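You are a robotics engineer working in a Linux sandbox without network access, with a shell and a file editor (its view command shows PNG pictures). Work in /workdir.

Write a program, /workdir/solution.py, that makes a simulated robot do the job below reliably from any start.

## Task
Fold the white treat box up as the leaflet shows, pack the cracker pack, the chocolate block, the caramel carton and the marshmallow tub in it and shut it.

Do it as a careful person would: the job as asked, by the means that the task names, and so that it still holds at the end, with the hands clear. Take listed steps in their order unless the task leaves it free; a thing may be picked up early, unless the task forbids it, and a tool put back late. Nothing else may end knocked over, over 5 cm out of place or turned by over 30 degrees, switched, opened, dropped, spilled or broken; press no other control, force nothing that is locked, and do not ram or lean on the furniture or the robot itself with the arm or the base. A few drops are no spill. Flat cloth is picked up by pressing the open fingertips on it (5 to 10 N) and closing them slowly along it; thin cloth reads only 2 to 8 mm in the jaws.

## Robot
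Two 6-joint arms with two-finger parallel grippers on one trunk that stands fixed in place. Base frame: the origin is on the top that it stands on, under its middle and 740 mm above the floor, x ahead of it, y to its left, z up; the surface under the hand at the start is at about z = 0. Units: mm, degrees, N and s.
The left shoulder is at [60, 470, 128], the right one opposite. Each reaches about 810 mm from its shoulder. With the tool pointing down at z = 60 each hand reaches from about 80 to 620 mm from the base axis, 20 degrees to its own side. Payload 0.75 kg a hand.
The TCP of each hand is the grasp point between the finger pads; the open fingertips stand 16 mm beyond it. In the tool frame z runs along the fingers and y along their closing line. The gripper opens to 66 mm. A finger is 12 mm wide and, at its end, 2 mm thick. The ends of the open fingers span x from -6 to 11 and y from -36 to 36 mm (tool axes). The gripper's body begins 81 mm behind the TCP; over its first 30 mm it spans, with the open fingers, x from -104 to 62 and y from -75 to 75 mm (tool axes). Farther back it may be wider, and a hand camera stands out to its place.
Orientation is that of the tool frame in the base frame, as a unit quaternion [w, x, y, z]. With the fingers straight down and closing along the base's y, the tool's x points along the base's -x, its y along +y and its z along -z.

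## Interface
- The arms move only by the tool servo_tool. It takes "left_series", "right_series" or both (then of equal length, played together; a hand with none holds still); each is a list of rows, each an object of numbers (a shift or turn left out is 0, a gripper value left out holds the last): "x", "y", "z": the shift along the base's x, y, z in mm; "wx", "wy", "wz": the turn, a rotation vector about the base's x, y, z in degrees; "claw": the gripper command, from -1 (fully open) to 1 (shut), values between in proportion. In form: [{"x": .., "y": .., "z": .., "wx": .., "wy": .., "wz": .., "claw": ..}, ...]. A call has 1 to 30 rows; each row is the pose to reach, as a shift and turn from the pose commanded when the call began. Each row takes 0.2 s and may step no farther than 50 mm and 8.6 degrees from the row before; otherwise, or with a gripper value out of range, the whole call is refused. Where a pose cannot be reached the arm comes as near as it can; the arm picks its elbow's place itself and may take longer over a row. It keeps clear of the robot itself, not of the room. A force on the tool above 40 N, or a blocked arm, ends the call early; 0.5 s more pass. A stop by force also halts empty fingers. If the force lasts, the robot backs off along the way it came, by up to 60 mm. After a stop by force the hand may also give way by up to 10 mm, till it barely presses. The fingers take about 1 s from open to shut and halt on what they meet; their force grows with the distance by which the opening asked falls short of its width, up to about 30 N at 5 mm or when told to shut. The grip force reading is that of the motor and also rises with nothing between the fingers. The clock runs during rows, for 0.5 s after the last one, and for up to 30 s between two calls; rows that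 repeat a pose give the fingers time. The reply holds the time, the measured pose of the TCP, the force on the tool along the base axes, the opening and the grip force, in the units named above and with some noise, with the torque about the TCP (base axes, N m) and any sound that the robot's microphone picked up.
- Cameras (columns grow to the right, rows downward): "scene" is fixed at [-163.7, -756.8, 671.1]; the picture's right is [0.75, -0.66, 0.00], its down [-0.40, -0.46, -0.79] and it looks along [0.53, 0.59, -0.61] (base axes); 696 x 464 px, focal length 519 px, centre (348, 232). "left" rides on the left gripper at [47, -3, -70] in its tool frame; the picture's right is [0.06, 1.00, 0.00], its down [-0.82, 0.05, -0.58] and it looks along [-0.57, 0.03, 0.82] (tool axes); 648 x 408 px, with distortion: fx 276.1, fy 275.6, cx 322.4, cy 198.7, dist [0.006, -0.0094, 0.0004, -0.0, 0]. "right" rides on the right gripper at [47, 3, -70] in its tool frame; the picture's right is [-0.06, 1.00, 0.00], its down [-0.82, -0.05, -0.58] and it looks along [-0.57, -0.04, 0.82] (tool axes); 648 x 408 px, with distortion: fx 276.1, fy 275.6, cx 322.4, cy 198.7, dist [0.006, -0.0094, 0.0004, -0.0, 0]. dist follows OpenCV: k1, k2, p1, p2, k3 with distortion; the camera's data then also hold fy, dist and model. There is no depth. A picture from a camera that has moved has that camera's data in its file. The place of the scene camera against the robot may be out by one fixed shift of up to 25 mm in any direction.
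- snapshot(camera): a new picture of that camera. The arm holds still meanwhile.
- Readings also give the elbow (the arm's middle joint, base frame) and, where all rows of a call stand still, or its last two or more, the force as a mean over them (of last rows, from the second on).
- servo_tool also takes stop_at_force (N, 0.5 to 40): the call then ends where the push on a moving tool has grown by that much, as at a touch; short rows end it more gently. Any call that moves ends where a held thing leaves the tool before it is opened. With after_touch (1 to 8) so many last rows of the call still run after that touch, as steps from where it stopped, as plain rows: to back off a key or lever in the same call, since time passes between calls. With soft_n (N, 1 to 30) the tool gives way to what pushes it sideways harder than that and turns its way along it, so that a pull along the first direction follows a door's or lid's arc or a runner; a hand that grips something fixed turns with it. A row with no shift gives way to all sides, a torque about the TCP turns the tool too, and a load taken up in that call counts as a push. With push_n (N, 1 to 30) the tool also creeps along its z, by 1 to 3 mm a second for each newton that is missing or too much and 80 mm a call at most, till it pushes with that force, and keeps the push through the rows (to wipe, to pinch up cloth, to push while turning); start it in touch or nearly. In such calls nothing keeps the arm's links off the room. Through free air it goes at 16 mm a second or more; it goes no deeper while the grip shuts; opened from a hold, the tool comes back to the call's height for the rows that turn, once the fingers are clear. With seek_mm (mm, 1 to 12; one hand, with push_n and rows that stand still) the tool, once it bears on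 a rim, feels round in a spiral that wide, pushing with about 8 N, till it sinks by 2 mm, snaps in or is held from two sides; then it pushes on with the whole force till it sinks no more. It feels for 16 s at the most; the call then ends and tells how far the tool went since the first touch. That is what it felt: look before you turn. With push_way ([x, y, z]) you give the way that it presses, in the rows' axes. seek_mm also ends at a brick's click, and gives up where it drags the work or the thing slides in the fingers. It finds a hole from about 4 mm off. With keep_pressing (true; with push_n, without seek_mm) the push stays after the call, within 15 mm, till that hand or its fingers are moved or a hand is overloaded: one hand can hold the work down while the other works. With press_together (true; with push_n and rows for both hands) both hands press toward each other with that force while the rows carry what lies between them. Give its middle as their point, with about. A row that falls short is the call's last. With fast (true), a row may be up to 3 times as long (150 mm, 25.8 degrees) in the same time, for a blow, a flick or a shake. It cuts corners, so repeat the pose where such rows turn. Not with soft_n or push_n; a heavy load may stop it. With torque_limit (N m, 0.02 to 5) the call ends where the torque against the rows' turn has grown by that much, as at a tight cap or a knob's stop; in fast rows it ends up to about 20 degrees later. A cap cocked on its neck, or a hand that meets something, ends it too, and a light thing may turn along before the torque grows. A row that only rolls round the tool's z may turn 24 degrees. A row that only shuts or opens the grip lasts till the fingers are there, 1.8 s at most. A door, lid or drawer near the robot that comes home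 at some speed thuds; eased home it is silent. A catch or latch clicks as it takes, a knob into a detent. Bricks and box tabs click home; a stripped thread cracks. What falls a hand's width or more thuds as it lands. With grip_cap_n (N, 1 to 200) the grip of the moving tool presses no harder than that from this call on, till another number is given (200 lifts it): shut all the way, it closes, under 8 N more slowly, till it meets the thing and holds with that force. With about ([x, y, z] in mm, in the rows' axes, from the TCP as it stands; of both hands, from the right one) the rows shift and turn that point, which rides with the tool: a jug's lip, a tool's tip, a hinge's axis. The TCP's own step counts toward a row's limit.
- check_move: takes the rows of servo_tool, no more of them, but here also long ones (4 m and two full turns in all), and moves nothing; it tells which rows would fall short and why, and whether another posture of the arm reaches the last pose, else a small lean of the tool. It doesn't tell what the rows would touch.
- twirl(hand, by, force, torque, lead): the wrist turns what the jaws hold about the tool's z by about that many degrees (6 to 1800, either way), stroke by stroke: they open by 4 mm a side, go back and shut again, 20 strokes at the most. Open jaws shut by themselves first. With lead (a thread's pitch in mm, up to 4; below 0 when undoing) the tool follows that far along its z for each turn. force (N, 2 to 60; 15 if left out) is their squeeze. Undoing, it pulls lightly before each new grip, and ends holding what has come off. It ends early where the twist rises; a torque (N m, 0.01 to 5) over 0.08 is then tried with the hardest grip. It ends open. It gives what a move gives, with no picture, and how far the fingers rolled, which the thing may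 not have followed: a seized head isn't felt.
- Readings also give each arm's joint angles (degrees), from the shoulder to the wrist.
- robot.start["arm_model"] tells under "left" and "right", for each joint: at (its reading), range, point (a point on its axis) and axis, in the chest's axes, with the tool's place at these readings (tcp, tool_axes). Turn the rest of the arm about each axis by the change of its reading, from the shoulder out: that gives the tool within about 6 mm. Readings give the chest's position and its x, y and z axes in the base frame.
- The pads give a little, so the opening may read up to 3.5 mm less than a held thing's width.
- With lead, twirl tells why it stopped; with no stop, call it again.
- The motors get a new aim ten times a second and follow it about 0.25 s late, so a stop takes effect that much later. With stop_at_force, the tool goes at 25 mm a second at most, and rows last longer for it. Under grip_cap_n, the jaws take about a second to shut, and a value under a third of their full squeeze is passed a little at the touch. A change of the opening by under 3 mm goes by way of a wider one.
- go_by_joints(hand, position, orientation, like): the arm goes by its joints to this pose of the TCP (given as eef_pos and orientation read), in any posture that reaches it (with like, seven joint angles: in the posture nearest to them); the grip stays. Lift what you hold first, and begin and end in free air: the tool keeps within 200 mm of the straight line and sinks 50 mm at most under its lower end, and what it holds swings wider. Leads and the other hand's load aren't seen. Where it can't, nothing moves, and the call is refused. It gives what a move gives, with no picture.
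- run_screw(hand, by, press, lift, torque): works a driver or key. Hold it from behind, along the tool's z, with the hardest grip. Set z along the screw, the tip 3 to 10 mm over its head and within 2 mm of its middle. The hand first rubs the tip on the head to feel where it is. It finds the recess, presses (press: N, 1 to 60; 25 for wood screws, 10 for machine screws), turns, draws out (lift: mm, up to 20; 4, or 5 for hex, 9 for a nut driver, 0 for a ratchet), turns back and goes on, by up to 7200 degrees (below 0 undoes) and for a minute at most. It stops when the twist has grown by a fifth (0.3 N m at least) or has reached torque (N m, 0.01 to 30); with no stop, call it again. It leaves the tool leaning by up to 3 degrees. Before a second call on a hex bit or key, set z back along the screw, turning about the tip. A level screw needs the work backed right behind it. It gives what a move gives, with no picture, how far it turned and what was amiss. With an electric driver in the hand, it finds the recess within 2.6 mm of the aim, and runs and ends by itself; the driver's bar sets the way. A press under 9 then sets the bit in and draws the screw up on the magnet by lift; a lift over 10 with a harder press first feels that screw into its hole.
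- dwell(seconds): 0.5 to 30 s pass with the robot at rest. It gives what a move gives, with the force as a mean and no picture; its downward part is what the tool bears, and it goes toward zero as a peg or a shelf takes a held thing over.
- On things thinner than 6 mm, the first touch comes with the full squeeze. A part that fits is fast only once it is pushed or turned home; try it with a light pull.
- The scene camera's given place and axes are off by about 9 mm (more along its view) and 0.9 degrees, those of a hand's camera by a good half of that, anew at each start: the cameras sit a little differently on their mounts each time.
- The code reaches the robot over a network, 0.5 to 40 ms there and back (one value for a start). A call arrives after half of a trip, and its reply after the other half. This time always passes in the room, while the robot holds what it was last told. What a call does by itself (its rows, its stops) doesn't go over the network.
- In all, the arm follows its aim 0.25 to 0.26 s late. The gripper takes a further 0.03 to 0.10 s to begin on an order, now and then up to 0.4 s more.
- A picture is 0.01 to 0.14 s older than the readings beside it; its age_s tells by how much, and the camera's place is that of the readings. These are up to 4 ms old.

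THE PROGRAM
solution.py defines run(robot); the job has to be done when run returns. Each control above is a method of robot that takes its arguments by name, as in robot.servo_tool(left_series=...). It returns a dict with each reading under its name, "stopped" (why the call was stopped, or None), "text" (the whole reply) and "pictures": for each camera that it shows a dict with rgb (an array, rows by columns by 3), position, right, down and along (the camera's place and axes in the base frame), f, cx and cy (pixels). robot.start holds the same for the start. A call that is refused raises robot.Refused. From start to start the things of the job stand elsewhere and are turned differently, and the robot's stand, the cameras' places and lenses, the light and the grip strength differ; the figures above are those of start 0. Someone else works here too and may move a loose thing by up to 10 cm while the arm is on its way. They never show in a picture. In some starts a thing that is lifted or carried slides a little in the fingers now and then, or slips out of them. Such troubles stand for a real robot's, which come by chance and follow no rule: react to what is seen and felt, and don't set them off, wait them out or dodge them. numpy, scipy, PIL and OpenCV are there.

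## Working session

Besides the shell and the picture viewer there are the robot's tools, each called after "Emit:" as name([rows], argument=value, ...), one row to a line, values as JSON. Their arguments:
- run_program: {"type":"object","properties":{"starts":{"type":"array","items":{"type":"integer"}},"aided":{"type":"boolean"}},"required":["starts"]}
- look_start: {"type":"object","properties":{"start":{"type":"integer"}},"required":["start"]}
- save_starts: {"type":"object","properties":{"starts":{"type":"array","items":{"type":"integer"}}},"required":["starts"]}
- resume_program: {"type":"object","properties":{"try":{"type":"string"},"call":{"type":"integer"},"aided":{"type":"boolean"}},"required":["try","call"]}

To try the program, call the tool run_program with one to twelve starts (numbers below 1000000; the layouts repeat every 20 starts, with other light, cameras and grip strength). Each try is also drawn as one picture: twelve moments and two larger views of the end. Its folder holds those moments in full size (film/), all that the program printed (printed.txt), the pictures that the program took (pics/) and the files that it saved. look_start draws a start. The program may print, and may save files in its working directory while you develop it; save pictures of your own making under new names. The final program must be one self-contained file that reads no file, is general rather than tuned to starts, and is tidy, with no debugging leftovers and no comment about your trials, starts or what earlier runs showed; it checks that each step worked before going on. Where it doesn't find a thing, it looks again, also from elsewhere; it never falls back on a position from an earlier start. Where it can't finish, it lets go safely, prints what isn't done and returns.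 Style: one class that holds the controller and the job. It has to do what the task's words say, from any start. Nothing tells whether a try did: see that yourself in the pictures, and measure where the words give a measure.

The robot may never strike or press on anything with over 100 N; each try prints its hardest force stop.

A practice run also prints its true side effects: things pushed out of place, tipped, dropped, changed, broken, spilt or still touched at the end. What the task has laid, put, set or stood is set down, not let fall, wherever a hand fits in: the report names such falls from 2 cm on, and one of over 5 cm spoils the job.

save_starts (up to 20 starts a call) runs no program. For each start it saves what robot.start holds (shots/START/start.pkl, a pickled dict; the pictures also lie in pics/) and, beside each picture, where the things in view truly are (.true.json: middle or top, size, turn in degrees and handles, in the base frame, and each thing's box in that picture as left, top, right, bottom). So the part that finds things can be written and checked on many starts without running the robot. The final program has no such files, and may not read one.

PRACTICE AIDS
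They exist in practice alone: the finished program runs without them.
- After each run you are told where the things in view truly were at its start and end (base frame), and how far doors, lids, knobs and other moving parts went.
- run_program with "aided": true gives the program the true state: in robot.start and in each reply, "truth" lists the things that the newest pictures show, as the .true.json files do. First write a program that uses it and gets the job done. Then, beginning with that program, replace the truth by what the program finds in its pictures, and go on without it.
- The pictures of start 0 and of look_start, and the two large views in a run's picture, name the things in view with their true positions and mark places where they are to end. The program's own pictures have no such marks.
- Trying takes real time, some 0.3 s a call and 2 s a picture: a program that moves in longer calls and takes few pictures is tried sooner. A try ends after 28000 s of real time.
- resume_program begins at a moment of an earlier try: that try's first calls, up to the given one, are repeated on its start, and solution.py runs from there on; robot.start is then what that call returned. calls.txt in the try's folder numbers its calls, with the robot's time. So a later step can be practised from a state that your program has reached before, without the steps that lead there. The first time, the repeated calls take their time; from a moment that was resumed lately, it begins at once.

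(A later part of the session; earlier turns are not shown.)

```bash
cd /workdir/src; cat > tt.py <<'EOF'
# tt.py TRY : true treat moves
from load import *
for d in sorted(glob.glob(f'../runs/{sys.argv[1]}*')):
    L=pickle.load(open(d+'/log.pkl','rb')); P={}; o=[]
    for l in L:
        J=job(l)
        for t in l.get('truth',[]):
            n=t['name']
            if n in TREATS:
                p=np.array(t['centre']); near=min(norm((J.goal[h][0]-p)) for h in HANDS)<25
                if n in P and norm(p-P[n][0])>5 and (len(sys.argv)>2 or not(near or P[n][1])): o.append('%d:%s%s>%s'%(l['n'],n[:3],P[n][0].astype(int),p.astype(int)))
                P[n]=p,near
    print(d[-3:],' '.join(' '.join(o).split()))
EOF
python tt.py 071; python tt.py 071_start339 1; python sc.py 071_start339:88:l 071_start339:91:l 071_start339:100:l 071_start339:108:l
python fw.py 071_start320:645:654 071_start323:672:680 071_start324:640:648 071_start328:646:654 071_start336:728:737 071_start337:640:665| cut -c1-330; python show.py 071_start338 583 589 l FW WT IW;  python show.py 071_start324 642 647 l FW WT IW
```

```text
320 
323 1200:car[519 267 15]>[609 303 15]
324 1106:cra[102 207 15]>[ 75 204 15] 1107:cra[ 75 204 15]>[ 19 199 15]
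326 
328 92:mar[244 28 18]>[266 81 18] 1248:cra[258 37 18]>[258 30 18] 1248:cho[329 110 13]>[328 104 13] 1248:car[254 110 18]>[253 104 18] 1248:mar[331 37 21]>[331 30 21]
329 
332 
333 
336 150:cho[365 54 10]>[308 74 10] 1347:cra[260 38 18]>[259 46 18] 1347:cho[329 116 13]>[328 125 13] 1347:car[254 116 18]>[253 124 18]
337 
338 1137:cra[260 38 18]>[260 32 18] 1137:cho[331 112 13]>[331 105 13] 1137:car[258 112 18]>[257 106 18] 1137:mar[335 37 21]>[335 31 21]
339 85:car[506 138 15]>[431 178 15] 104:car[436 172 15]>[430 175 15] 104:mar[444 206 46]>[439 228 26]
339 85:car[506 138 15]>[431 178 15] 98:mar[371 49 18]>[371 50 61] 99:mar[371 50 61]>[436 206 63] 100:mar[436 206 63]>[435 207 49] 101:mar[435 207 49]>[440 204 47] 104:car[436 172 15]>[430 175 15] 104:mar[444 206 46]>[439 228 26]
071_start320 649:90/47/16(54,90)F6,-3 650:92/50/29(76,57)F11,6 651:91/52/42(72,53)F7,16 652:91/54/44(72,52)F16,22 653:91/55/50(72,49)F16,22 654:87/85/38(65,37)F-6,-1
071_start323 676:91/45/20(53,90)F4,-2 677:93/49/28(76,58)F12,9 678:93/49/35(74,56)F19,22 679:93/50/37(75,55)F24,27 680:92/52/35(75,56)F1,2
071_start324 644:92/46/11(52,95)F6,1 645:92/55/17(76,58)F8,4 646:92/55/26(74,56)F10,17 647:92/57/28(74,55)F19,23 648:92/62/23(67,55)F1,3
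071_start328 650:91/46/12(53,92)F8,-1 651:92/55/22(76,57)F8,7 652:92/55/30(75,55)F15,20 653:92/56/32(75,54)F20,24 654:92/60/26(67,55)F-1,4
071_start336 733:89/48/12(54,90)F7,-1 734:93/53/20(76,58)F12,9 735:92/52/28(74,57)F18,21 736:92/53/32(74,55)F22,28 737:92/57/28(66,55)F2,6
071_start337 652:70/8/39(46,128)F10,-1 658:91/43/19(52,93)F-2,-1 659:90/52/32(75,56)F8,5 660:89/77/45(75,44)F-1,6 661:88/95/50(76,33)F5,6 662:88/96/55(77,29)F7,4 663:88/96/53(73,24)F8,2 664:89/96/63(78,20)F-0,18 665:89/96/57(68,10)F-3,1
583 L[0.2 181.5 29.2] off[0 0 -1] t-37.9 F[4 -4 -2] w65.5 g0 box[248 -88 1] FW=0 WT=1 IW=26  
584 L[0.7 74.3 105.6] off[1 2 0] t-38.1 F[-4 10 0] w65.8 g0 FW=67 WT=8 IW=43  
585 L[0.3 114. 94.6] off[0 1 1] t-37.9 F[6 -10 -2] w65.5 g0 FW=45 WT=4 IW=34  
586 L[1. 110.9 36.3] off[1 0 1] t-37.9 F[0 1 -2] w65.5 g0 FW=30 WT=1 IW=27  
587 L[-0.5 122.7 30.8] off[0 -2 0] t-38.2 F[6 -11 0] w2.4 g29 FW=49 WT=-3 IW=14  
588 L[-0.3 144.2 7. ] off[0 0 0] t11.1 F[4 -12 1] w2.6 g30 FW=5 WT=85 IW=18 STOP 
589 L[0.4 145.2 6.9] off[1 1 0] t11.1 F[4 -8 -1] w13.7 g0 FW=4 WT=59 IW=29  
642 L[1.4 144.3 8. ] off[-1 7 -4] t16.4 F[-3 6 4] w2.3 g27 box[266 -78 1] FW=6 WT=94 IW=12  
643 L[2.6 124.1 30. ] off[1 -1 2] t-0.2 F[3 -4 0] w45.3 g0 FW=28 WT=48 IW=11  
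644 L[3.9 74. 70.1] off[3 -1 3] t-48.3 F[-1 6 1] w66.0 g0 FW=92 WT=46 IW=11  
645 L[4.3 86.3 48.6] off[3 1 -2] t-41.3 F[-5 8 4] w28.5 g2 FW=92 WT=55 IW=17  
646 L[4.6 87.7 47.5] off[4 2 2] t-31.1 F[-4 10 17] w31.5 g2 FW=92 WT=55 IW=26  
647 L[4.5 88.2 48.9] off[4 2 9] t-21.7 F[-8 19 23] w30.8 g0 FW=92 WT=57 IW=28  
```

View /workdir/tmp/a.png

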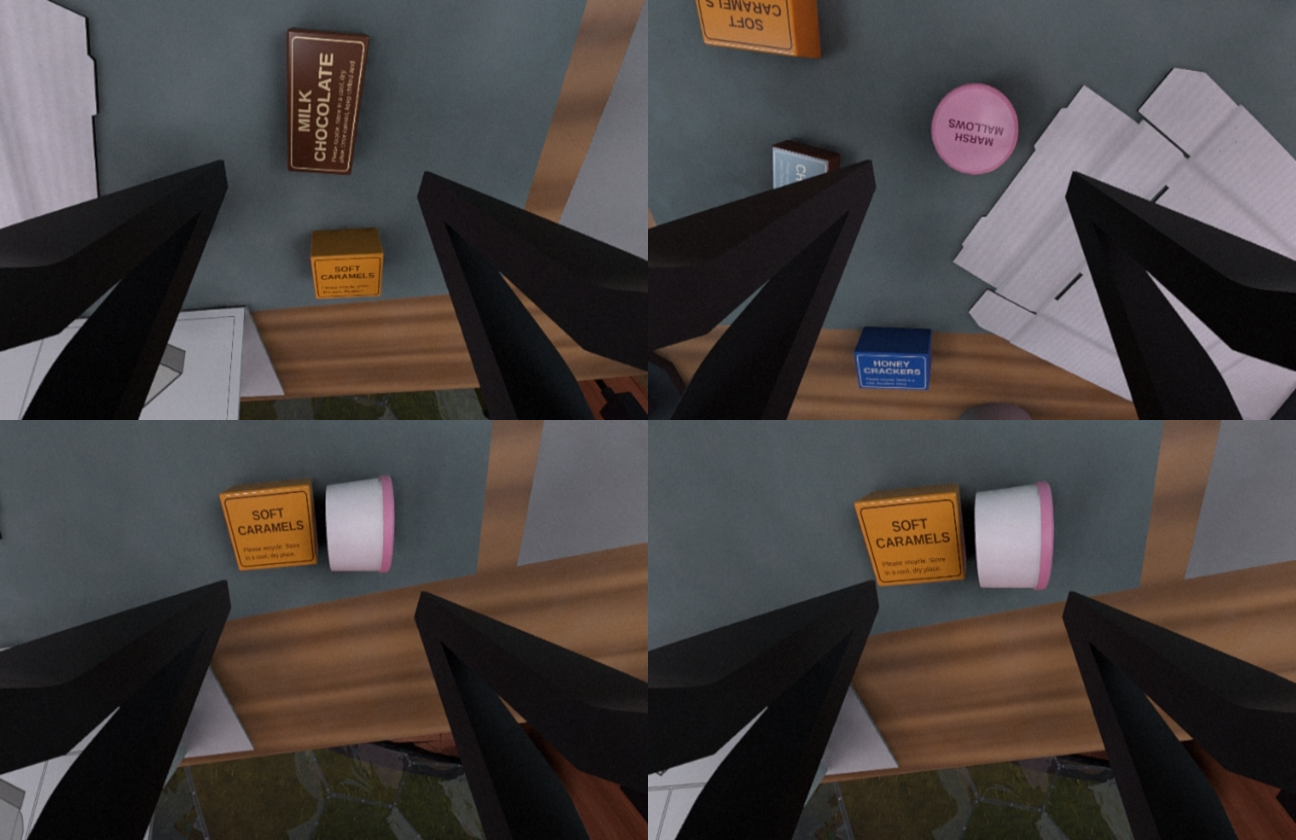

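```bash
cd /workdir/src; grep -E "#(s[a-z]{2}a|p(mt|cp|cc|cb)) .*!" ../runs/0[56]*/out.txt | cut -c9-170; python tt.py 059 | grep '>' | cut -c1-90; python tt.py 06[56] | grep '>' | cut -c1-90; python show.py 071_start339 98 103 l; python tt.py 071_start323 1 | grep -o "12[56][0-9]:cho[^:]*" | cut -c1-45; python tt.py 071_start324 1 | grep -o -E "1(19|20)[0-9]:cho[^:]*" | cut -c1-45; python show.py 071_start324 1194 1197 l; python - <<'EOF'
from load import *
for d in sorted(glob.glob('../runs/071*')):
    L=pickle.load(open(d+'/log.pkl','rb')); o=[]; first=None
    for l in L:
        J=job(l)
        if J.held and l['tag']=='move':
            J.reading=l; p,T=J.pose(J.held[0]); t=[t for t in l['truth'] if t['name']==J.held[1]]
            if t:
                r=(t[0]['centre']-p)@T; first=r if first is None else first
                if norm(r-first)>2.5: o.append('%d%s%s'%(l['n'],J.held[1][:3],(r-first).round().astype(int))); first=r
        else: first=None
    print(d[-3:],*o,end='; ')
EOF
```

```text
059_start311/out.txt:94 #scpa l !104 the left hand cannot reach [236. 220.  86.] l !114 the left hand cannot reach [236. 220.  86.] l !124 the left hand cannot re
059_start314/out.txt:112 #scpa l !117 the left hand cannot reach [182.  28.  87.] l
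065_start309/out.txt:1080 #pcp | l !1094 force | survey l !1136 force | survey l !1178 force | survey l !1220 force | survey survey l !1290 force | l !1306 force 
065_start318/out.txt:106 #scpa l !116 stopped in row 7 (left hand): the held thing left 
066_start307/out.txt:134 #scba l !142 the chocolate block is not in the hand
317 1282:cra[260 45 18]>[264 22 18] 1282:cho[327 122 13]>[330 100 13] 1282:car[254 122 18]
307 140:cho[345 208 10]>[260 228 10]
98 L[20.3 245.7 54.2] off[-1 0 -2] t-0.3 F[-4 5 -4] w49.6 g18 box[234 -154 -30]  
99 L[-1.2 412.7 57.8] off[1 -1 2] t0.2 F[4 -4 0] w49.6 g18  
100 L[-2.6 413.1 43.7] off[0 0 0] t-0.0 F[2 -1 -1] w49.6 g18  
101 L[5.5 414.5 36.3] off[8 1 14] t1.1 F[-1 1 13] w48.6 g16  
102 L[7.7 414.3 30.7] off[10 1 22] t1.7 F[0 0 21] w48.0 g20  
103 L[7.8 417.2 30.4] off[10 4 21] t1.8 F[0 2 20] w58.6 g0  
1194 L[-165.8 214. 44.1] off[-2 2 0] t-0.2 F[0 -2 -5] w65.8 g0 box[294 78 1]  
1195 L[-163.7 211.7 6.5] off[0 -1 1] t-0.1 F[1 -3 -3] w65.8 g0  
1196 L[-163.7 211.4 6.7] off[0 -1 1] t-0.1 F[-1 2 -1] w39.3 g16  
1197 L[-164.2 212.1 73.8] off[0 0 0] t-0.1 F[0 1 2] w1.8 g0 STOP 
320 1114mar[ 5 -1  1] 1116mar[-2 -2  0] 1148cra[ 0  4 -1] 1181car[-1  2  4] 1214cho[1 4 1]; 323 101mar[ 0 -3  1] 120cra[-4  5 -3] 143car[-1 -9 -3] 162cho[ 0 -2  1] 1137mar[ 4  6 -2] 1171cra[ 6 -4  2] 1225car[5 7 5] 1276cho[4 7 1]; 324 1164car[0 1 3] 1216cho[2 2 1]; 326 123car[-8 -3  0] 124car[ 4 -4  1] 143cho[0 0 5] 1182mar[ 3 10  1] 1183mar[ 3 -7 -1] 1216cra[-4 -1  0] 1250car[-3  6 -2] 1283cho[-3 -1  1]; 328 107mar[-3 -1  0] 126cra[0 3 4] 145car[-7  3  0] 1121mar[3 0 0] 1154cra[-1 -7  0] 1187car[ 2 -1  5]; 329 158cho[-7  5  1] 159cho[ 6 -8 -1] 1076mar[ 1 -2  1] 1109cra[-4 -5  0] 1142car[ 0 -5  1] 1175cho[-2 -6  0]; 332 1129mar[0 2 0] 1160cra[3 6 0] 1193car[7 5 0] 1226cho[1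 5 0]; 333 141car[-1  4  6] 1025mar[ 2 -1 -1] 1058cra[-1 -4  0] 1091car[-2 -7 -2] 1130cho[-4 -5  2]; 336 167cho[-2 -2 -1] 1202mar[-3 -1 -1] 1268car[-6  0 -1] 1301cho[-3  0  1]; 337 99mar[-2 -3  1] 119cra[10 -4  2] 120cra[-9 -5 -1] 139car[-3 -2  1] 158cho[-5  0  3] 1057mar[-1  7 -2] 1090cra[ 6 10  4] 1124car[ 4  7 -2] 1157cho[ 5  9 -1]; 338 1008mar[ 0 -5 -1] 1041cra[ 2 -3  0] 1074car[-1 -6  0]; 339 101mar[-1 -1 -4]; 
```

```bash
cd /workdir/src; python - <<'EOF'
from ed import *
between('f_fold.py',"        def astride(bend):","        for bends in np.arange",'''        def astride(bend):
            wall, tilt, outer, push, press = (np.interp(bend, (50, 80, 110, 145), values) for values in (
                (86, 86, 89, 91), (-48, -31, -15, 0), (101, 103, 102, 98), (0, 0, 10, 0), (3, 12, 3, 6)))
            inner = FRONT + WALL * ray(wall) + max(23, .36 * bend - 15.6) * ray(91 + bend)
            span = (outer - inner[1]) / cos(tilt)
            return self.under_front(inner + span * ray(tilt), tilt, span,
                                    push * ray(181 + bend) - press * UP)

        self.move(LEFT, self.behind_front(20, 15), self.behind_front(12, -3),
                  *(self.behind_front(wall, -7, wall / 25, np.interp(wall, (50, 80), (-38, -48)))
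                    for wall in range(18, 85, 6)), step=12, slippery=True)
''')
sub('f_fold.py','''with the
        other."""''','''with the
        other. The wall stays short of upright, where it would wedge between the sides."""''')
sub('f_fold.py',"47 - 32 * f, 3 * f - 7, -min(10, 25 * f), 53 * f - 38, 0","47 - 26 * f, 3 * f - 7, -min(8, 25 * f), 56 * f - 38, 0")
s=open('x7.py').read().split('def experiment')[0]+'''def experiment(j):
    j.lane=150,400; j.roll_front(); j.pinch_front(); j.let_go(); tell(j,'end')
'''
open('x7.py','w').write(s)
EOF
python st.py 071_start323 675; ./mk.sh state.py x7.py; python show.py 071_start323 673 676 l FW WT IW
```

```text
673 L[0.4 121.3 29.9] off[-1 -3 -1] t-38.2 F[5 -11 -1] w2.2 g30 box[253 -78 -1] FW=49 WT=-4 IW=16  
674 L[-0.4 145.1 4.4] off[-3 8 -8] t16.8 F[-3 4 3] w2.8 g30 FW=1 WT=92 IW=21  
675 L[2. 124.7 28.8] off[0 1 1] t-0.1 F[1 -1 -1] w45.4 g0 FW=21 WT=47 IW=20  
676 L[3.7 75.4 65.5] off[2 1 -2] t-47.7 F[0 4 -2] w66.1 g1 FW=91 WT=45 IW=20  
```

Emit:
resume_program(try="071_start323", call=675, aided=true)

```text
start 323: the program ran to its end; ended at 1272 s after 14 calls; force stops 1, the hardest at 40 N; side effects: none; picture: runs/072_start323/film.png
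truly, at the start (base frame, mm): white treat box middle [247.0, -321.0, 2.0], turned 168.0 degrees; cracker pack middle [125.0, -3.0, 15.0], turned 34.0 degrees; white treat box inside top [246.0, -323.0, 3.0], turned 168.0 degrees; chocolate block middle [401.0, 74.0, 10.0], turned -84.0 degrees; caramel carton middle [72.0, 103.0, 15.0], turned 107.0 degrees; marshmallow tub middle [228.0, 22.0, 18.0], turned -22.0 degrees; white treat box inner wall middle [282.0, -150.0, 2.0], turned to 0.0 degrees (shut 90.0, open 0.0); white treat box wall top middle [276.0, -176.0, 2.0], turned to -0.0 degrees (shut 90.0, open 0.0); white treat box front wall middle [271.0, -203.0, 2.0], turned to -0.0 degrees (shut 90.0, open 0.0); white treat box right front ear middle [158.0, -178.0, 2.0], turned to -0.0 degrees (shut 90.0, open 0.0); box leaflet middle [530.0, -341.0, 133.0], turned -93.0 degrees; white treat box left front ear middle [384.0, -225.0, 2.0], turned to -0.0 degrees (shut 90.0, open 0.0); white treat box left back ear middle [336.0, -462.0, 2.0], turned to 0.0 degrees (shut 90.0, open 0.0); white treat box left side middle [360.0, -345.0, 2.0], turned to 0.0 degrees (shut 90.0, open 0.0); coconut collar middle [300.0, 290.0, 15.0], turned -90.0 degrees; white treat box back wall middle [222.0, -440.0, 2.0], turned to -0.0 degrees (shut 90.0, open 0.0)
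truly, at the end (base frame, mm): white treat box middle [250.0, -77.0, 2.0], turned 180.0 degrees; cracker pack middle [507.0, 171.0, 15.0], turned 94.0 degrees; white treat box inside top [250.0, -79.0, 3.0], turned 180.0 degrees; chocolate block middle [374.0, 264.0, 10.0], turned -84.0 degrees; caramel carton middle [519.0, 267.0, 15.0], turned -133.0 degrees; marshmallow tub middle [63.0, 242.0, 18.0], turned -22.0 degrees; white treat box wall top middle [251.0, 16.0, 50.0], turned to 80.7 degrees (shut 90.0, open 0.0); white treat box inner wall middle [251.0, 13.0, 27.0], turned to 98.3 degrees (shut 90.0, open 0.0); white treat box front wall middle [251.0, 20.0, 26.0], turned to 89.5 degrees (shut 90.0, open 0.0); white treat box left front ear middle [313.0, 16.0, 26.0], turned to 89.6 degrees (shut 90.0, open 0.0); white treat box right front ear middle [188.0, 16.0, 26.0], turned to 89.6 degrees (shut 90.0, open 0.0); white treat box left side middle [342.0, -78.0, 26.0], turned to 88.8 degrees (shut 90.0, open 0.0); white treat box back wall middle [250.0, -198.0, 2.0], turned to 0.1 degrees (shut 90.0, open 0.0); white treat box right side middle [158.0, -77.0, 26.0], turned to 88.8 degrees (shut 90.0, open 0.0); white treat box right back ear middle [152.0, -196.0, 25.0], turned to -12.4 degrees (shut 90.0, open 0.0); white treat box lid middle [249.0, -313.0, 2.0], turned to -0.1 degrees (shut 90.0, open 0.0)
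truly, parts that move: white treat box inner wall turns from 90 (shut) to 0 (open) degrees: 0 at the start, 0 to 109.7 on the way, 98.3 at the end; white treat box wall top turns from 90 (shut) to 0 (open) degrees: -0 at the start, -3.5 to 96.9 on the way, 80.7 at the end; white treat box front wall turns from 90 (shut) to 0 (open) degrees: -0 at the start, -0.2 to 90.1 on the way, 89.5 at the end; white treat box right front ear turns from 90 (shut) to 0 (open) degrees: -0 at the start, -30.3 to 172 on the way, 89.6 at the end; white treat box left front ear turns from 90 (shut) to 0 (open) degrees: -0 at the start, -36 to 172 on the way, 89.6 at the end; white treat box left back ear turns from 90 (shut) to 0 (open) degrees: 0 at the start, -36.2 to 0.4 on the way, -14.7 at the end; white treat box left side turns from 90 (shut) to 0 (open) degrees: 0 at the start, 0 to 151.1 on the way, 88.8 at the end; white treat box back wall turns from 90 (shut) to 0 (open) degrees: -0 at the start, -0.1 to 0.3 on the way, 0.1 at the end
```

```bash
cd /workdir/src; cat $(ls -d ../runs/* | tail -1)/out.txt | grep -v -E "^ " ; python fw.py 072:675:700
```

```text
685 !  click, click LS89 RS89 LFE90 RFE90 FW90 WT81 IW99
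end 90/81/98(78,100)F-8,1 w31 s89; 
072 676:86/47/20(57,91)F1,-1 677:86/55/33(79,57)F8,6 678:86/84/44(80,43)F7,6 679:88/94/50(78,35)F6,5 680:88/96/56(77,27)F5,4 681:88/97/57(74,20)F9,1 682:89/97/62(76,16)F-1,16 683:89/96/58(69,8)F8,0 684:90/70/110(90,9)F15,-4 685:90/81/99(89,3)F6,22 686:90/81/98(79,6)F8,-2 687:90/81/98(77,99)F-9,1 688:90/81/98(77,100)F-8,1 689:90/81/98(78,100)F-8,1
```

```bash
cd /workdir/src; ls; wc -l [a-h]_*.py; cat mk.sh; cat x2.py; cat a_head.py
```

```text
a_head.py
b_arm.py
c_see.py
cases.py
d_treats.py
dbg.py
dry.py
dryfix.py
e_track.py
ed.py
ev.py
evt.py
f_fold.py
fw.py
lifts.py
load.py
mk.sh
mkdata.py
mktreat.py
ov.py
pl.py
pl2.py
pl3.py
replay.py
sc.py
show.py
sl.py
st.py
state.py
sum.py
t1.py
t2.py
t3.py
t3b.py
t4.py
tt.py
v1.py
vt.py
x1.py
x2.py
x3.py
x4.py
x5.py
x6.py
x7.py
  141 a_head.py
  212 b_arm.py
  312 c_see.py
  265 d_treats.py
   80 e_track.py
  398 f_fold.py
 1408 total
#!/bin/bash
cd /workdir/src; cat [a-h]_*.py dbg.py "$@" > ../solution.py
def experiment(j): j.play()
"""Folds the white treat box, packs the four treats in it and shuts it.

Units are mm, degrees and N. A hand's pose is that of the point between its fingertips.
The box frame lies under the middle of the box's floor, y toward the front wall, z up.
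"""
from contextlib import suppress
from itertools import product
from types import SimpleNamespace

import cv2
import numpy as np
from scipy.optimize import least_squares
from scipy.spatial.transform import Rotation


def vec(*values):
    return np.array(values, float)


def sin(angle):
    return np.sin(np.radians(angle))


def cos(angle):
    return np.cos(np.radians(angle))


def atan2(y, x):
    return np.degrees(np.arctan2(y, x))


def norm(v):
    return np.linalg.norm(v, axis=-1)


def normal(along):
    """Unit vectors across directions in a picture."""
    return along[:, ::-1] * (-1, 1) / (norm(along)[:, None] + 1e-9)


def wrap(angle, period=360):
    return (angle + period / 2) % period - period / 2


def rot(x=0., y=0., z=0.):
    """Matrix of a rotation vector."""
    return cv2.Rodrigues(np.radians(vec(x, y, z)))[0]


def rotvec(matrix):
    return np.degrees(Rotation.from_matrix(matrix).as_rotvec())


def ray(angle):
    """Direction in the box's y-z plane: 0 is to the front, 90 is up."""
    return vec(0, cos(angle), sin(angle))


def placed(pose, points):
    """Points of a thing that stands at (x, y, yaw), in the base frame."""
    return np.asarray(points, float) @ rot(z=pose[2]).T + (pose[0], pose[1], 0)


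def mirrored(half):
    return half + [(-x, y) for x, y in half[::-1]]


# The arms. Their soft joints give way by SAG and COMPLIANCE (degrees per N m) and FRICTION.
LEFT, RIGHT = HANDS = "left", "right"
SIDE, OTHER = {LEFT: -1, RIGHT: 1}, {LEFT: RIGHT, RIGHT: LEFT}
SHOULDER = {LEFT: vec(60, 470, 128), RIGHT: vec(60, -470, 128)}
UPPER_ARM, FOREARM, HAND, FINGERTIP = vec(59.55, 0, 300), 300, 199.75, 16
JOINT_LOW, JOINT_HIGH = vec(-172, -101, 14, -172, -102, -172), vec(172, 67, 175, 172, 123, 172)
SAG = vec(0, -.145, -.12, -.5, -.25, 0)
FRICTION = vec(.05, .75, .38, .14, .28, .25)
COMPLIANCE = vec(.43, .24, .22, .6, .3, 2)
OPEN = 66
UP, NO_FORCE = vec(0, 0, 1), vec(0, 0, 0)
DOWN = np.diag([-1., 1, -1])
ACROSS = {hand: rot(z=90 * SIDE[hand]) @ DOWN for hand in HANDS}
FINGER = np.array([(-2, 32, 17), (12, 32, 17), (12, 37, 17), (-17, 32, -45), (21, 60, -45)])
GRIPPER = np.array([*product((-6, 11), (-36, 36), (0,)), *product((-15, 20), (-58, 58), (-60,)),
                    *product((-30, 30), (-75, 0, 75), (-95, -130)),
                    *product((-110, 70), (-25, 25), (-85, -140)),
                    *product((-35, 35), (-35, 35), (-215,))], float)

# The card: for each panel its parent, a point of its crease, the way out from it, its outline.
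CARD = 3
PANELS = {
    "floor": (None, None, None, mirrored([(91.5, -96.6), (91.5, 96.5)])),
    "front wall": ("floor", (0, 96.5), (0, 1), mirrored([(92.5, 96.5), (92.5, 144.4)])),
    "wall top": ("front wall", (0, 144.4), (0, 1), mirrored([(88.4, 144.4), (88.4, 151.3)])),
    "inner wall": ("wall top", (0, 151.3), (0, 1), mirrored(
        [(88.4, 151.3), (85.7, 197.3), (67.5, 197.3), (65.3, 200.2), (34.7, 200.2),
         (32.5, 197.3)])),
    "back wall": ("floor", (0, -96.6), (0, -1), mirrored([(91.4, -144.4), (91.4, -96.6)])),
    "lid": ("back wall", (0, -144.4), (0, -1), mirrored([(87.6, -327), (87.6, -144.4)])),
    "flap": ("lid", (0, -327), (0, -1), mirrored([(71, -368.2), (82.9, -327)])),
}
HANDED_PANELS = {
    "side": ("floor", (91.5, 0), (1, 0), [(91.5, -94), (139.3, -94), (139.3, 94), (91.5, 94)]),
    "front ear": ("{} side", (91.5, 93.3), (0, 1),
                  [(94.4, 94), (137.3, 94), (137.2, 133), (127.4, 153), (94.4, 153)]),
    "back ear": ("{} side", (91.5, -93.3), (0, -1),
                 [(94.4, -148.5), (127.6, -148.5), (137.3, -128.5), (137.3, -94), (94.4, -94)]),
    "wing": ("lid", (87.6, -235), (1, 0),
             [(87.6, -321.5), (127, -305.7), (127, -194), (119, -178.5), (111, -166.5),
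              (102, -156.5), (94, -152), (87.6, -151)]),
}
FLANK = {"far": 1, "near": -1}
PANELS.update({
    f"{flank} {name}": (parent.format(flank), (s * at[0], at[1]), (s * out[0], out[1]),
                        [(s * x, y) for x, y in outline[::s]])
    for flank, s in FLANK.items() for name, (parent, at, out, outline) in HANDED_PANELS.items()})
FOLDS = {"side": range(0, 100, 3), "ear": range(-21, 130, 3), "wing": range(0, 135, 3),
         "flap": range(0, 100, 3), "wall": (*range(0, 75, 4), 89), "top": range(0, 95, 7),
         "lid": range(-2, 98, 4)}
SLOTS = [(s * x, 89.75) for s in (1, -1) for x in (38, 46, 54, 62)]
WALL, LID = 47.9, 182.6
FRONT, BACK = vec(0, 96.5, CARD / 2), vec(0, -96.6, CARD / 2)
PRESS, PULL, MOST_TILT = 18, 4, 43
BODY_PLACE, LID_PLACE = vec(250, -75, 0), vec(285, 75, 0)
ASIDE = {"far": vec(-20, 0, 0), "near": vec(20, 0, 0)}

# The treats: size, place in the box, colour against the white card, light (1) or dark (-1) print,
# and the lines of print on their tops as (half length, place, height).
TREATS = {
    "marshmallow tub": SimpleNamespace(
        size=(54, 54, 36), place=(38, -36), colour=(1, .73, .86), ink=-1,
        lines=((12, 4, 5), (17, -3, 5))),
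    "cracker pack": SimpleNamespace(
        size=(70, 52, 30), place=(-36, -36), colour=(.4, .56, .8), ink=1,
        lines=((17, 12.5, 7), (27, 2, 7), (24, -10.5, 1), (24, -16, 1))),
    "caramel carton": SimpleNamespace(
        size=(52, 46, 30), place=(-40, 38), colour=(.9, .6, .21), ink=-1,
        lines=((9.5, 10, 5), (20, 2, 5), (18, -9, 1), (18, -14.5, 1))),
    "chocolate block": SimpleNamespace(
        size=(74, 40, 19), place=(34, 38), colour=(.54, .38, .28), ink=1,
        lines=((11, 10.5, 6.5), (28, .5, 6.5), (26, -8, 1), (26, -12.5, 1))),
}
TUB = "marshmallow tub"
```

```bash
cd /workdir/src; cat b_arm.py
```

```text
class TreatBoxJob:
    """Drives the two arms and does the job."""

    def __init__(self, robot):
        self.robot = robot
        self.reading = robot.start
        self.heard = ""
        self.offsets = {hand: np.zeros(12) for hand in HANDS}
        self.mount, self.command, self.goal, self.drift = {}, {}, {}, {}
        for hand in HANDS:
            picture = robot.start["pictures"][hand]
            tip, axes = self.forward(hand, self.joints(hand))[:2]
            lens = np.column_stack([picture[key] for key in ("right", "down", "along")])
            self.mount[hand] = (picture["position"] - tip) @ axes, rot(*rotvec(axes.T @ lens))
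            self.rebase(hand)
        self.rim, self.card_map = self.sample_card()
        self.angles = dict.fromkeys(PANELS, 0.)
        self.box = None
        self.sightings, self.blank_poses = [], []
        self.white, self.treats = dict.fromkeys(HANDS, 1), {}
        self.spots = self.held = None
        self.lane = 150, 400
        self.attempt = 0

    # ------------------------------------------------------------------ arm model

    @staticmethod
    def forward(hand, q):
        """Fingertip point, tool axes, and each joint's place and axis."""
        s = SIDE[hand]
        upper = rot(z=s * q[0]) @ rot(y=q[1])
        fore = upper @ rot(y=q[2])
        bent = fore @ rot(z=s * q[3]) @ rot(y=q[4])
        tool = bent @ rot(z=s * q[5])
        elbow = SHOULDER[hand] + upper @ UPPER_ARM
        wrist = elbow + FOREARM * fore[:, 2]
        places = np.array([SHOULDER[hand], SHOULDER[hand], elbow, wrist, wrist, wrist])
        axes = np.array([s * UP, upper[:, 1], upper[:, 1], s * fore[:, 2], bent[:, 1],
                         s * tool[:, 2]])
        return wrist + (HAND + FINGERTIP) * tool[:, 2], tool, places, axes

    @staticmethod
    def inverse(hand, tip, tool):
        """Joint angles of a pose; NaN beyond the arm's length."""
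        wrist = tip - (HAND + FINGERTIP) * tool[:, 2] - SHOULDER[hand]
        upper, crook = norm(UPPER_ARM), atan2(UPPER_ARM[0], UPPER_ARM[2])
        bend = (wrist @ wrist - upper ** 2 - FOREARM ** 2) / (2 * upper * FOREARM)
        if abs(bend) > 1:
            return np.full(6, np.nan)
        bend = np.degrees(np.arccos(bend))
        swing = atan2(wrist[1], wrist[0])
        lift = (atan2(norm(wrist[:2]), wrist[2])
                - atan2(FOREARM * sin(bend), upper + FOREARM * cos(bend)))
        m = (rot(z=swing) @ rot(y=lift + bend)).T @ tool
        s = SIDE[hand]
        return vec(s * swing, lift - crook, bend + crook, s * atan2(m[1, 2], m[0, 2]),
                   atan2(norm(m[:2, 2]), m[2, 2]), s * atan2(m[2, 1], -m[2, 0]))

    def reachable(self, hand, tip, tool, margin=0):
        q = self.inverse(hand, tip, tool)
        return bool(np.all((q > JOINT_LOW + margin) & (q < JOINT_HIGH - margin)))

    def give(self, hand, q, force=NO_FORCE):
        """How far the joints give way under the arm's weight and a push of the fingertips."""
        tip, tool, places, axes = self.forward(hand, q)
        weight = np.zeros(6)
        for joints, mass, centre in ((2, .8, places[1:3].mean(0)), (4, .74, places[2:4].mean(0)),
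                                     (5, .9, places[3] + 80 * tool[:, 2])):
            weight[:joints] -= 9.81e-3 * mass * np.cross(axes, centre - places)[:joints, 2]
        return SAG * weight + COMPLIANCE * (np.cross(axes, tip - places) @ force) / 1000

    def joints(self, hand):
        tool = Rotation.from_quat(np.roll(self.reading[hand + "_orientation"], -1)).as_matrix()
        return self.inverse(hand, self.reading[hand + "_eef_pos"] + FINGERTIP * tool[:, 2], tool)

    def pose(self, hand):
        return self.forward(hand, self.joints(hand) + self.offsets[hand][:6])[:2]

    def opening(self, hand):
        return float(self.reading[hand + "_grip_width"])

    def off_stands(self, x, y, z):
        """How far points lie before the leaflet stands, or inside the lane between them."""
        return np.maximum(430 + .7 * z - x, np.minimum(y - self.lane[0], self.lane[1] - y))

    def room(self, tip, tool):
        """Gap between the hand and the trunk behind it or the leaflet stands ahead of it."""
        x, y, z = (GRIPPER @ tool.T + tip).T
        return min(np.hypot(x + .3 * z, y).min() - 45, self.off_stands(x, y, z).min())

    # ------------------------------------------------------------------ motion

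    def rebase(self, hand):
        """Takes up the motion from where the hand has come to rest."""
        q = self.joints(hand)
        self.command[hand] = self.forward(hand, q + self.give(hand, q))[:2]
        self.goal[hand] = (*self.pose(hand), self.opening(hand), NO_FORCE)
        self.drift[hand] = np.zeros(6)

    def approach(self, hand, *waypoints):
        """Moves through free air; the next moves make up for what the hand misses its goal by."""
        self.move(hand, *waypoints, step=20, settle=3)
        tip, tool = self.pose(hand)
        place, axes = self.command[hand]
        self.command[hand] = place + tip - self.goal[hand][0], axes @ self.goal[hand][1].T @ tool

    def interpolate(self, ways, step, turn, jaw):
        """Cuts the hands' waypoints (tip, axes, opening, force; None keeps) into equal rows."""
        paths = {hand: [self.goal[hand]] for hand in ways}
        for i in range(max(map(len, ways.values()))):
            legs, rows = {}, 1
            for hand, way in ways.items():
                old = paths[hand][-1]
                new = [o if n is None else n
                       for o, n in zip(old, (*way[min(i, len(way) - 1)], None, None, None))]
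                leg = new[0] - old[0], rotvec(new[1] @ old[1].T), new[2] - old[2], new[3] - old[3]
                rows = max(rows, norm(leg[0]) / step, norm(leg[1]) / turn, abs(leg[2]) / jaw,
                           norm(leg[3]) / 6)
                legs[hand] = old, leg
            for hand, (old, leg) in legs.items():
                paths[hand] += [(old[0] + f * leg[0], rot(*(f * leg[1])) @ old[1],
                                 old[2] + f * leg[2], old[3] + f * leg[3])
                                for f in np.linspace(0, 1, int(np.ceil(rows)) + 1)[1:]]
        return paths

    def commands(self, hand, path, settle):
        """Poses to command so that the soft arm follows a path and pushes as it says."""
        last, out = self.inverse(hand, *path[0][:2]), [self.command[hand]]
        for i, (tip, tool, _, force) in enumerate(path[1:], 2):
            q = self.inverse(hand, tip, tool)
            if not self.reachable(hand, tip, tool, -3):
                raise InterruptedError(f"the {hand} hand cannot reach {tip.round()}")
            self.drift[hand] = np.clip(self.drift[hand] + (q - last) / .15, -1, 1)
            if settle and i == len(path):
                self.drift[hand] = np.zeros(6)
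            last = q
            aim = q - self.offsets[hand][:6] + self.give(hand, q, force)
            tip, tool = self.forward(hand, aim + FRICTION * self.drift[hand])[:2]
            shift, turn = tip - out[-1][0], rotvec(tool @ out[-1][1].T)
            share = 1 / max(1, norm(shift) / 46, norm(turn) / 8)
            out.append((out[-1][0] + share * shift, rot(*(share * turn)) @ out[-1][1]))
        return out[1:]

    def row(self, hand, tip, tool, opening):
        place, axes = self.command[hand]
        shift = tip - place - FINGERTIP * (tool[:, 2] - axes[:, 2])
        values = *shift, *rotvec(tool @ axes.T), np.clip(1 - 2 * opening / OPEN, -1, 1)
        return dict(zip(("x", "y", "z", "wx", "wy", "wz", "claw"), map(float, values)))

    def move_both(self, ways, step=35, turn=6.5, jaw=14, settle=2, slippery=False, **options):
        """Moves hands through their waypoints. A stop raises InterruptedError, but for the
        card leaving the jaws in a slippery move."""
        paths = {hand: path + path[-1:] * settle
                 for hand, path in self.interpolate(ways, step, turn, jaw).items()}
        poses = {hand: self.commands(hand, paths[hand], settle) for hand in ways}
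        done, total = 0, max(map(len, poses.values()))
        while done < total:
            end = min(done + 30, total)
            series = {hand + "_series": [self.row(hand, *poses[hand][i], paths[hand][i + 1][2])
                                         for i in range(done, end)] for hand in ways}
            self.reading = self.robot.servo_tool(**series, **options)
            self.heard += str(self.reading.get("heard") or "")
            stop = self.reading["stopped"]
            for hand in ways:
                self.command[hand], self.goal[hand] = poses[hand][end - 1], paths[hand][end]
                if (any(key.startswith(hand + " hand out of reach") for key in self.reading)
                        and norm(self.pose(hand)[0] - self.goal[hand][0]) > 18):
                    stop = f"the {hand} hand falls short"
            for hand in ways if stop else ():
                self.rebase(hand)
            if stop and not (slippery and "left the tool" in stop):
                raise InterruptedError(stop)
            rows_run = [int(word) for word in (stop or "").split() if word.isdigit()]
            done = done + max(rows_run[0], 1) if rows_run else end

    def move(self, hand, *waypoints, **options):
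        self.move_both({hand: waypoints}, **options)

    def travel(self, hand, tip, tool, opening=OPEN, force=NO_FORCE, over=110):
        """Goes up to a safe height, across and round the trunk, and down to a pose."""
        here, axes = self.goal[hand][:2]
        start, end = (vec(p[0], p[1], max(p[2], over)) for p in (here, tip))
        if not self.reachable(hand, end, tool, -3):
            raise InterruptedError(f"the {hand} hand cannot reach {end.round()}")
        start = start if self.reachable(hand, start, axes, -3) else here
        q0, q1 = self.inverse(hand, start, axes), self.inverse(hand, end, tool)
        way = [(start, None, None, NO_FORCE)]
        stages = int(max(abs(q1 - q0).max() / 25, norm(end - start) / 60))
        for f in np.linspace(0, 1, stages + 2)[1:-1]:
            on_arc, turned = self.forward(hand, q0 + f * (q1 - q0))[:2]
            on_line = start + f * (end - start)
            if norm(on_line[:2]) < 160:
                on_line[0] = np.sqrt(160 ** 2 - on_line[1] ** 2)
            bearings = [atan2(*(point - SHOULDER[hand])[1::-1]) for point in (on_line, on_arc)]
            stage = on_line, rot(z=bearings[0] - bearings[1]) @ turned
            near = abs(self.inverse(hand, *stage) - q0 - f * (q1 - q0)).max() < 90
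            way.append(stage if near and self.reachable(hand, *stage, 5) else (on_arc, turned))
        self.move(hand, *way, (end, tool, opening), (tip, tool, opening, force), settle=1)

    def stand_by(self, hand):
        """Takes a hand out of the other one's way and view."""
        tip = vec(250, -330 * SIDE[hand], 220)
        if norm(self.goal[hand][0] - tip) > 5:
            self.travel(hand, tip, ACROSS[hand])

    def at(self, x, y, z, tool=None, opening=None, force=None):
        """Waypoint from a pose and a force in the box frame."""
        turn = rot(z=self.box[2])
        return (placed(self.box, (x, y, z)), None if tool is None else turn @ tool, opening,
                None if force is None else turn @ vec(*force))
```

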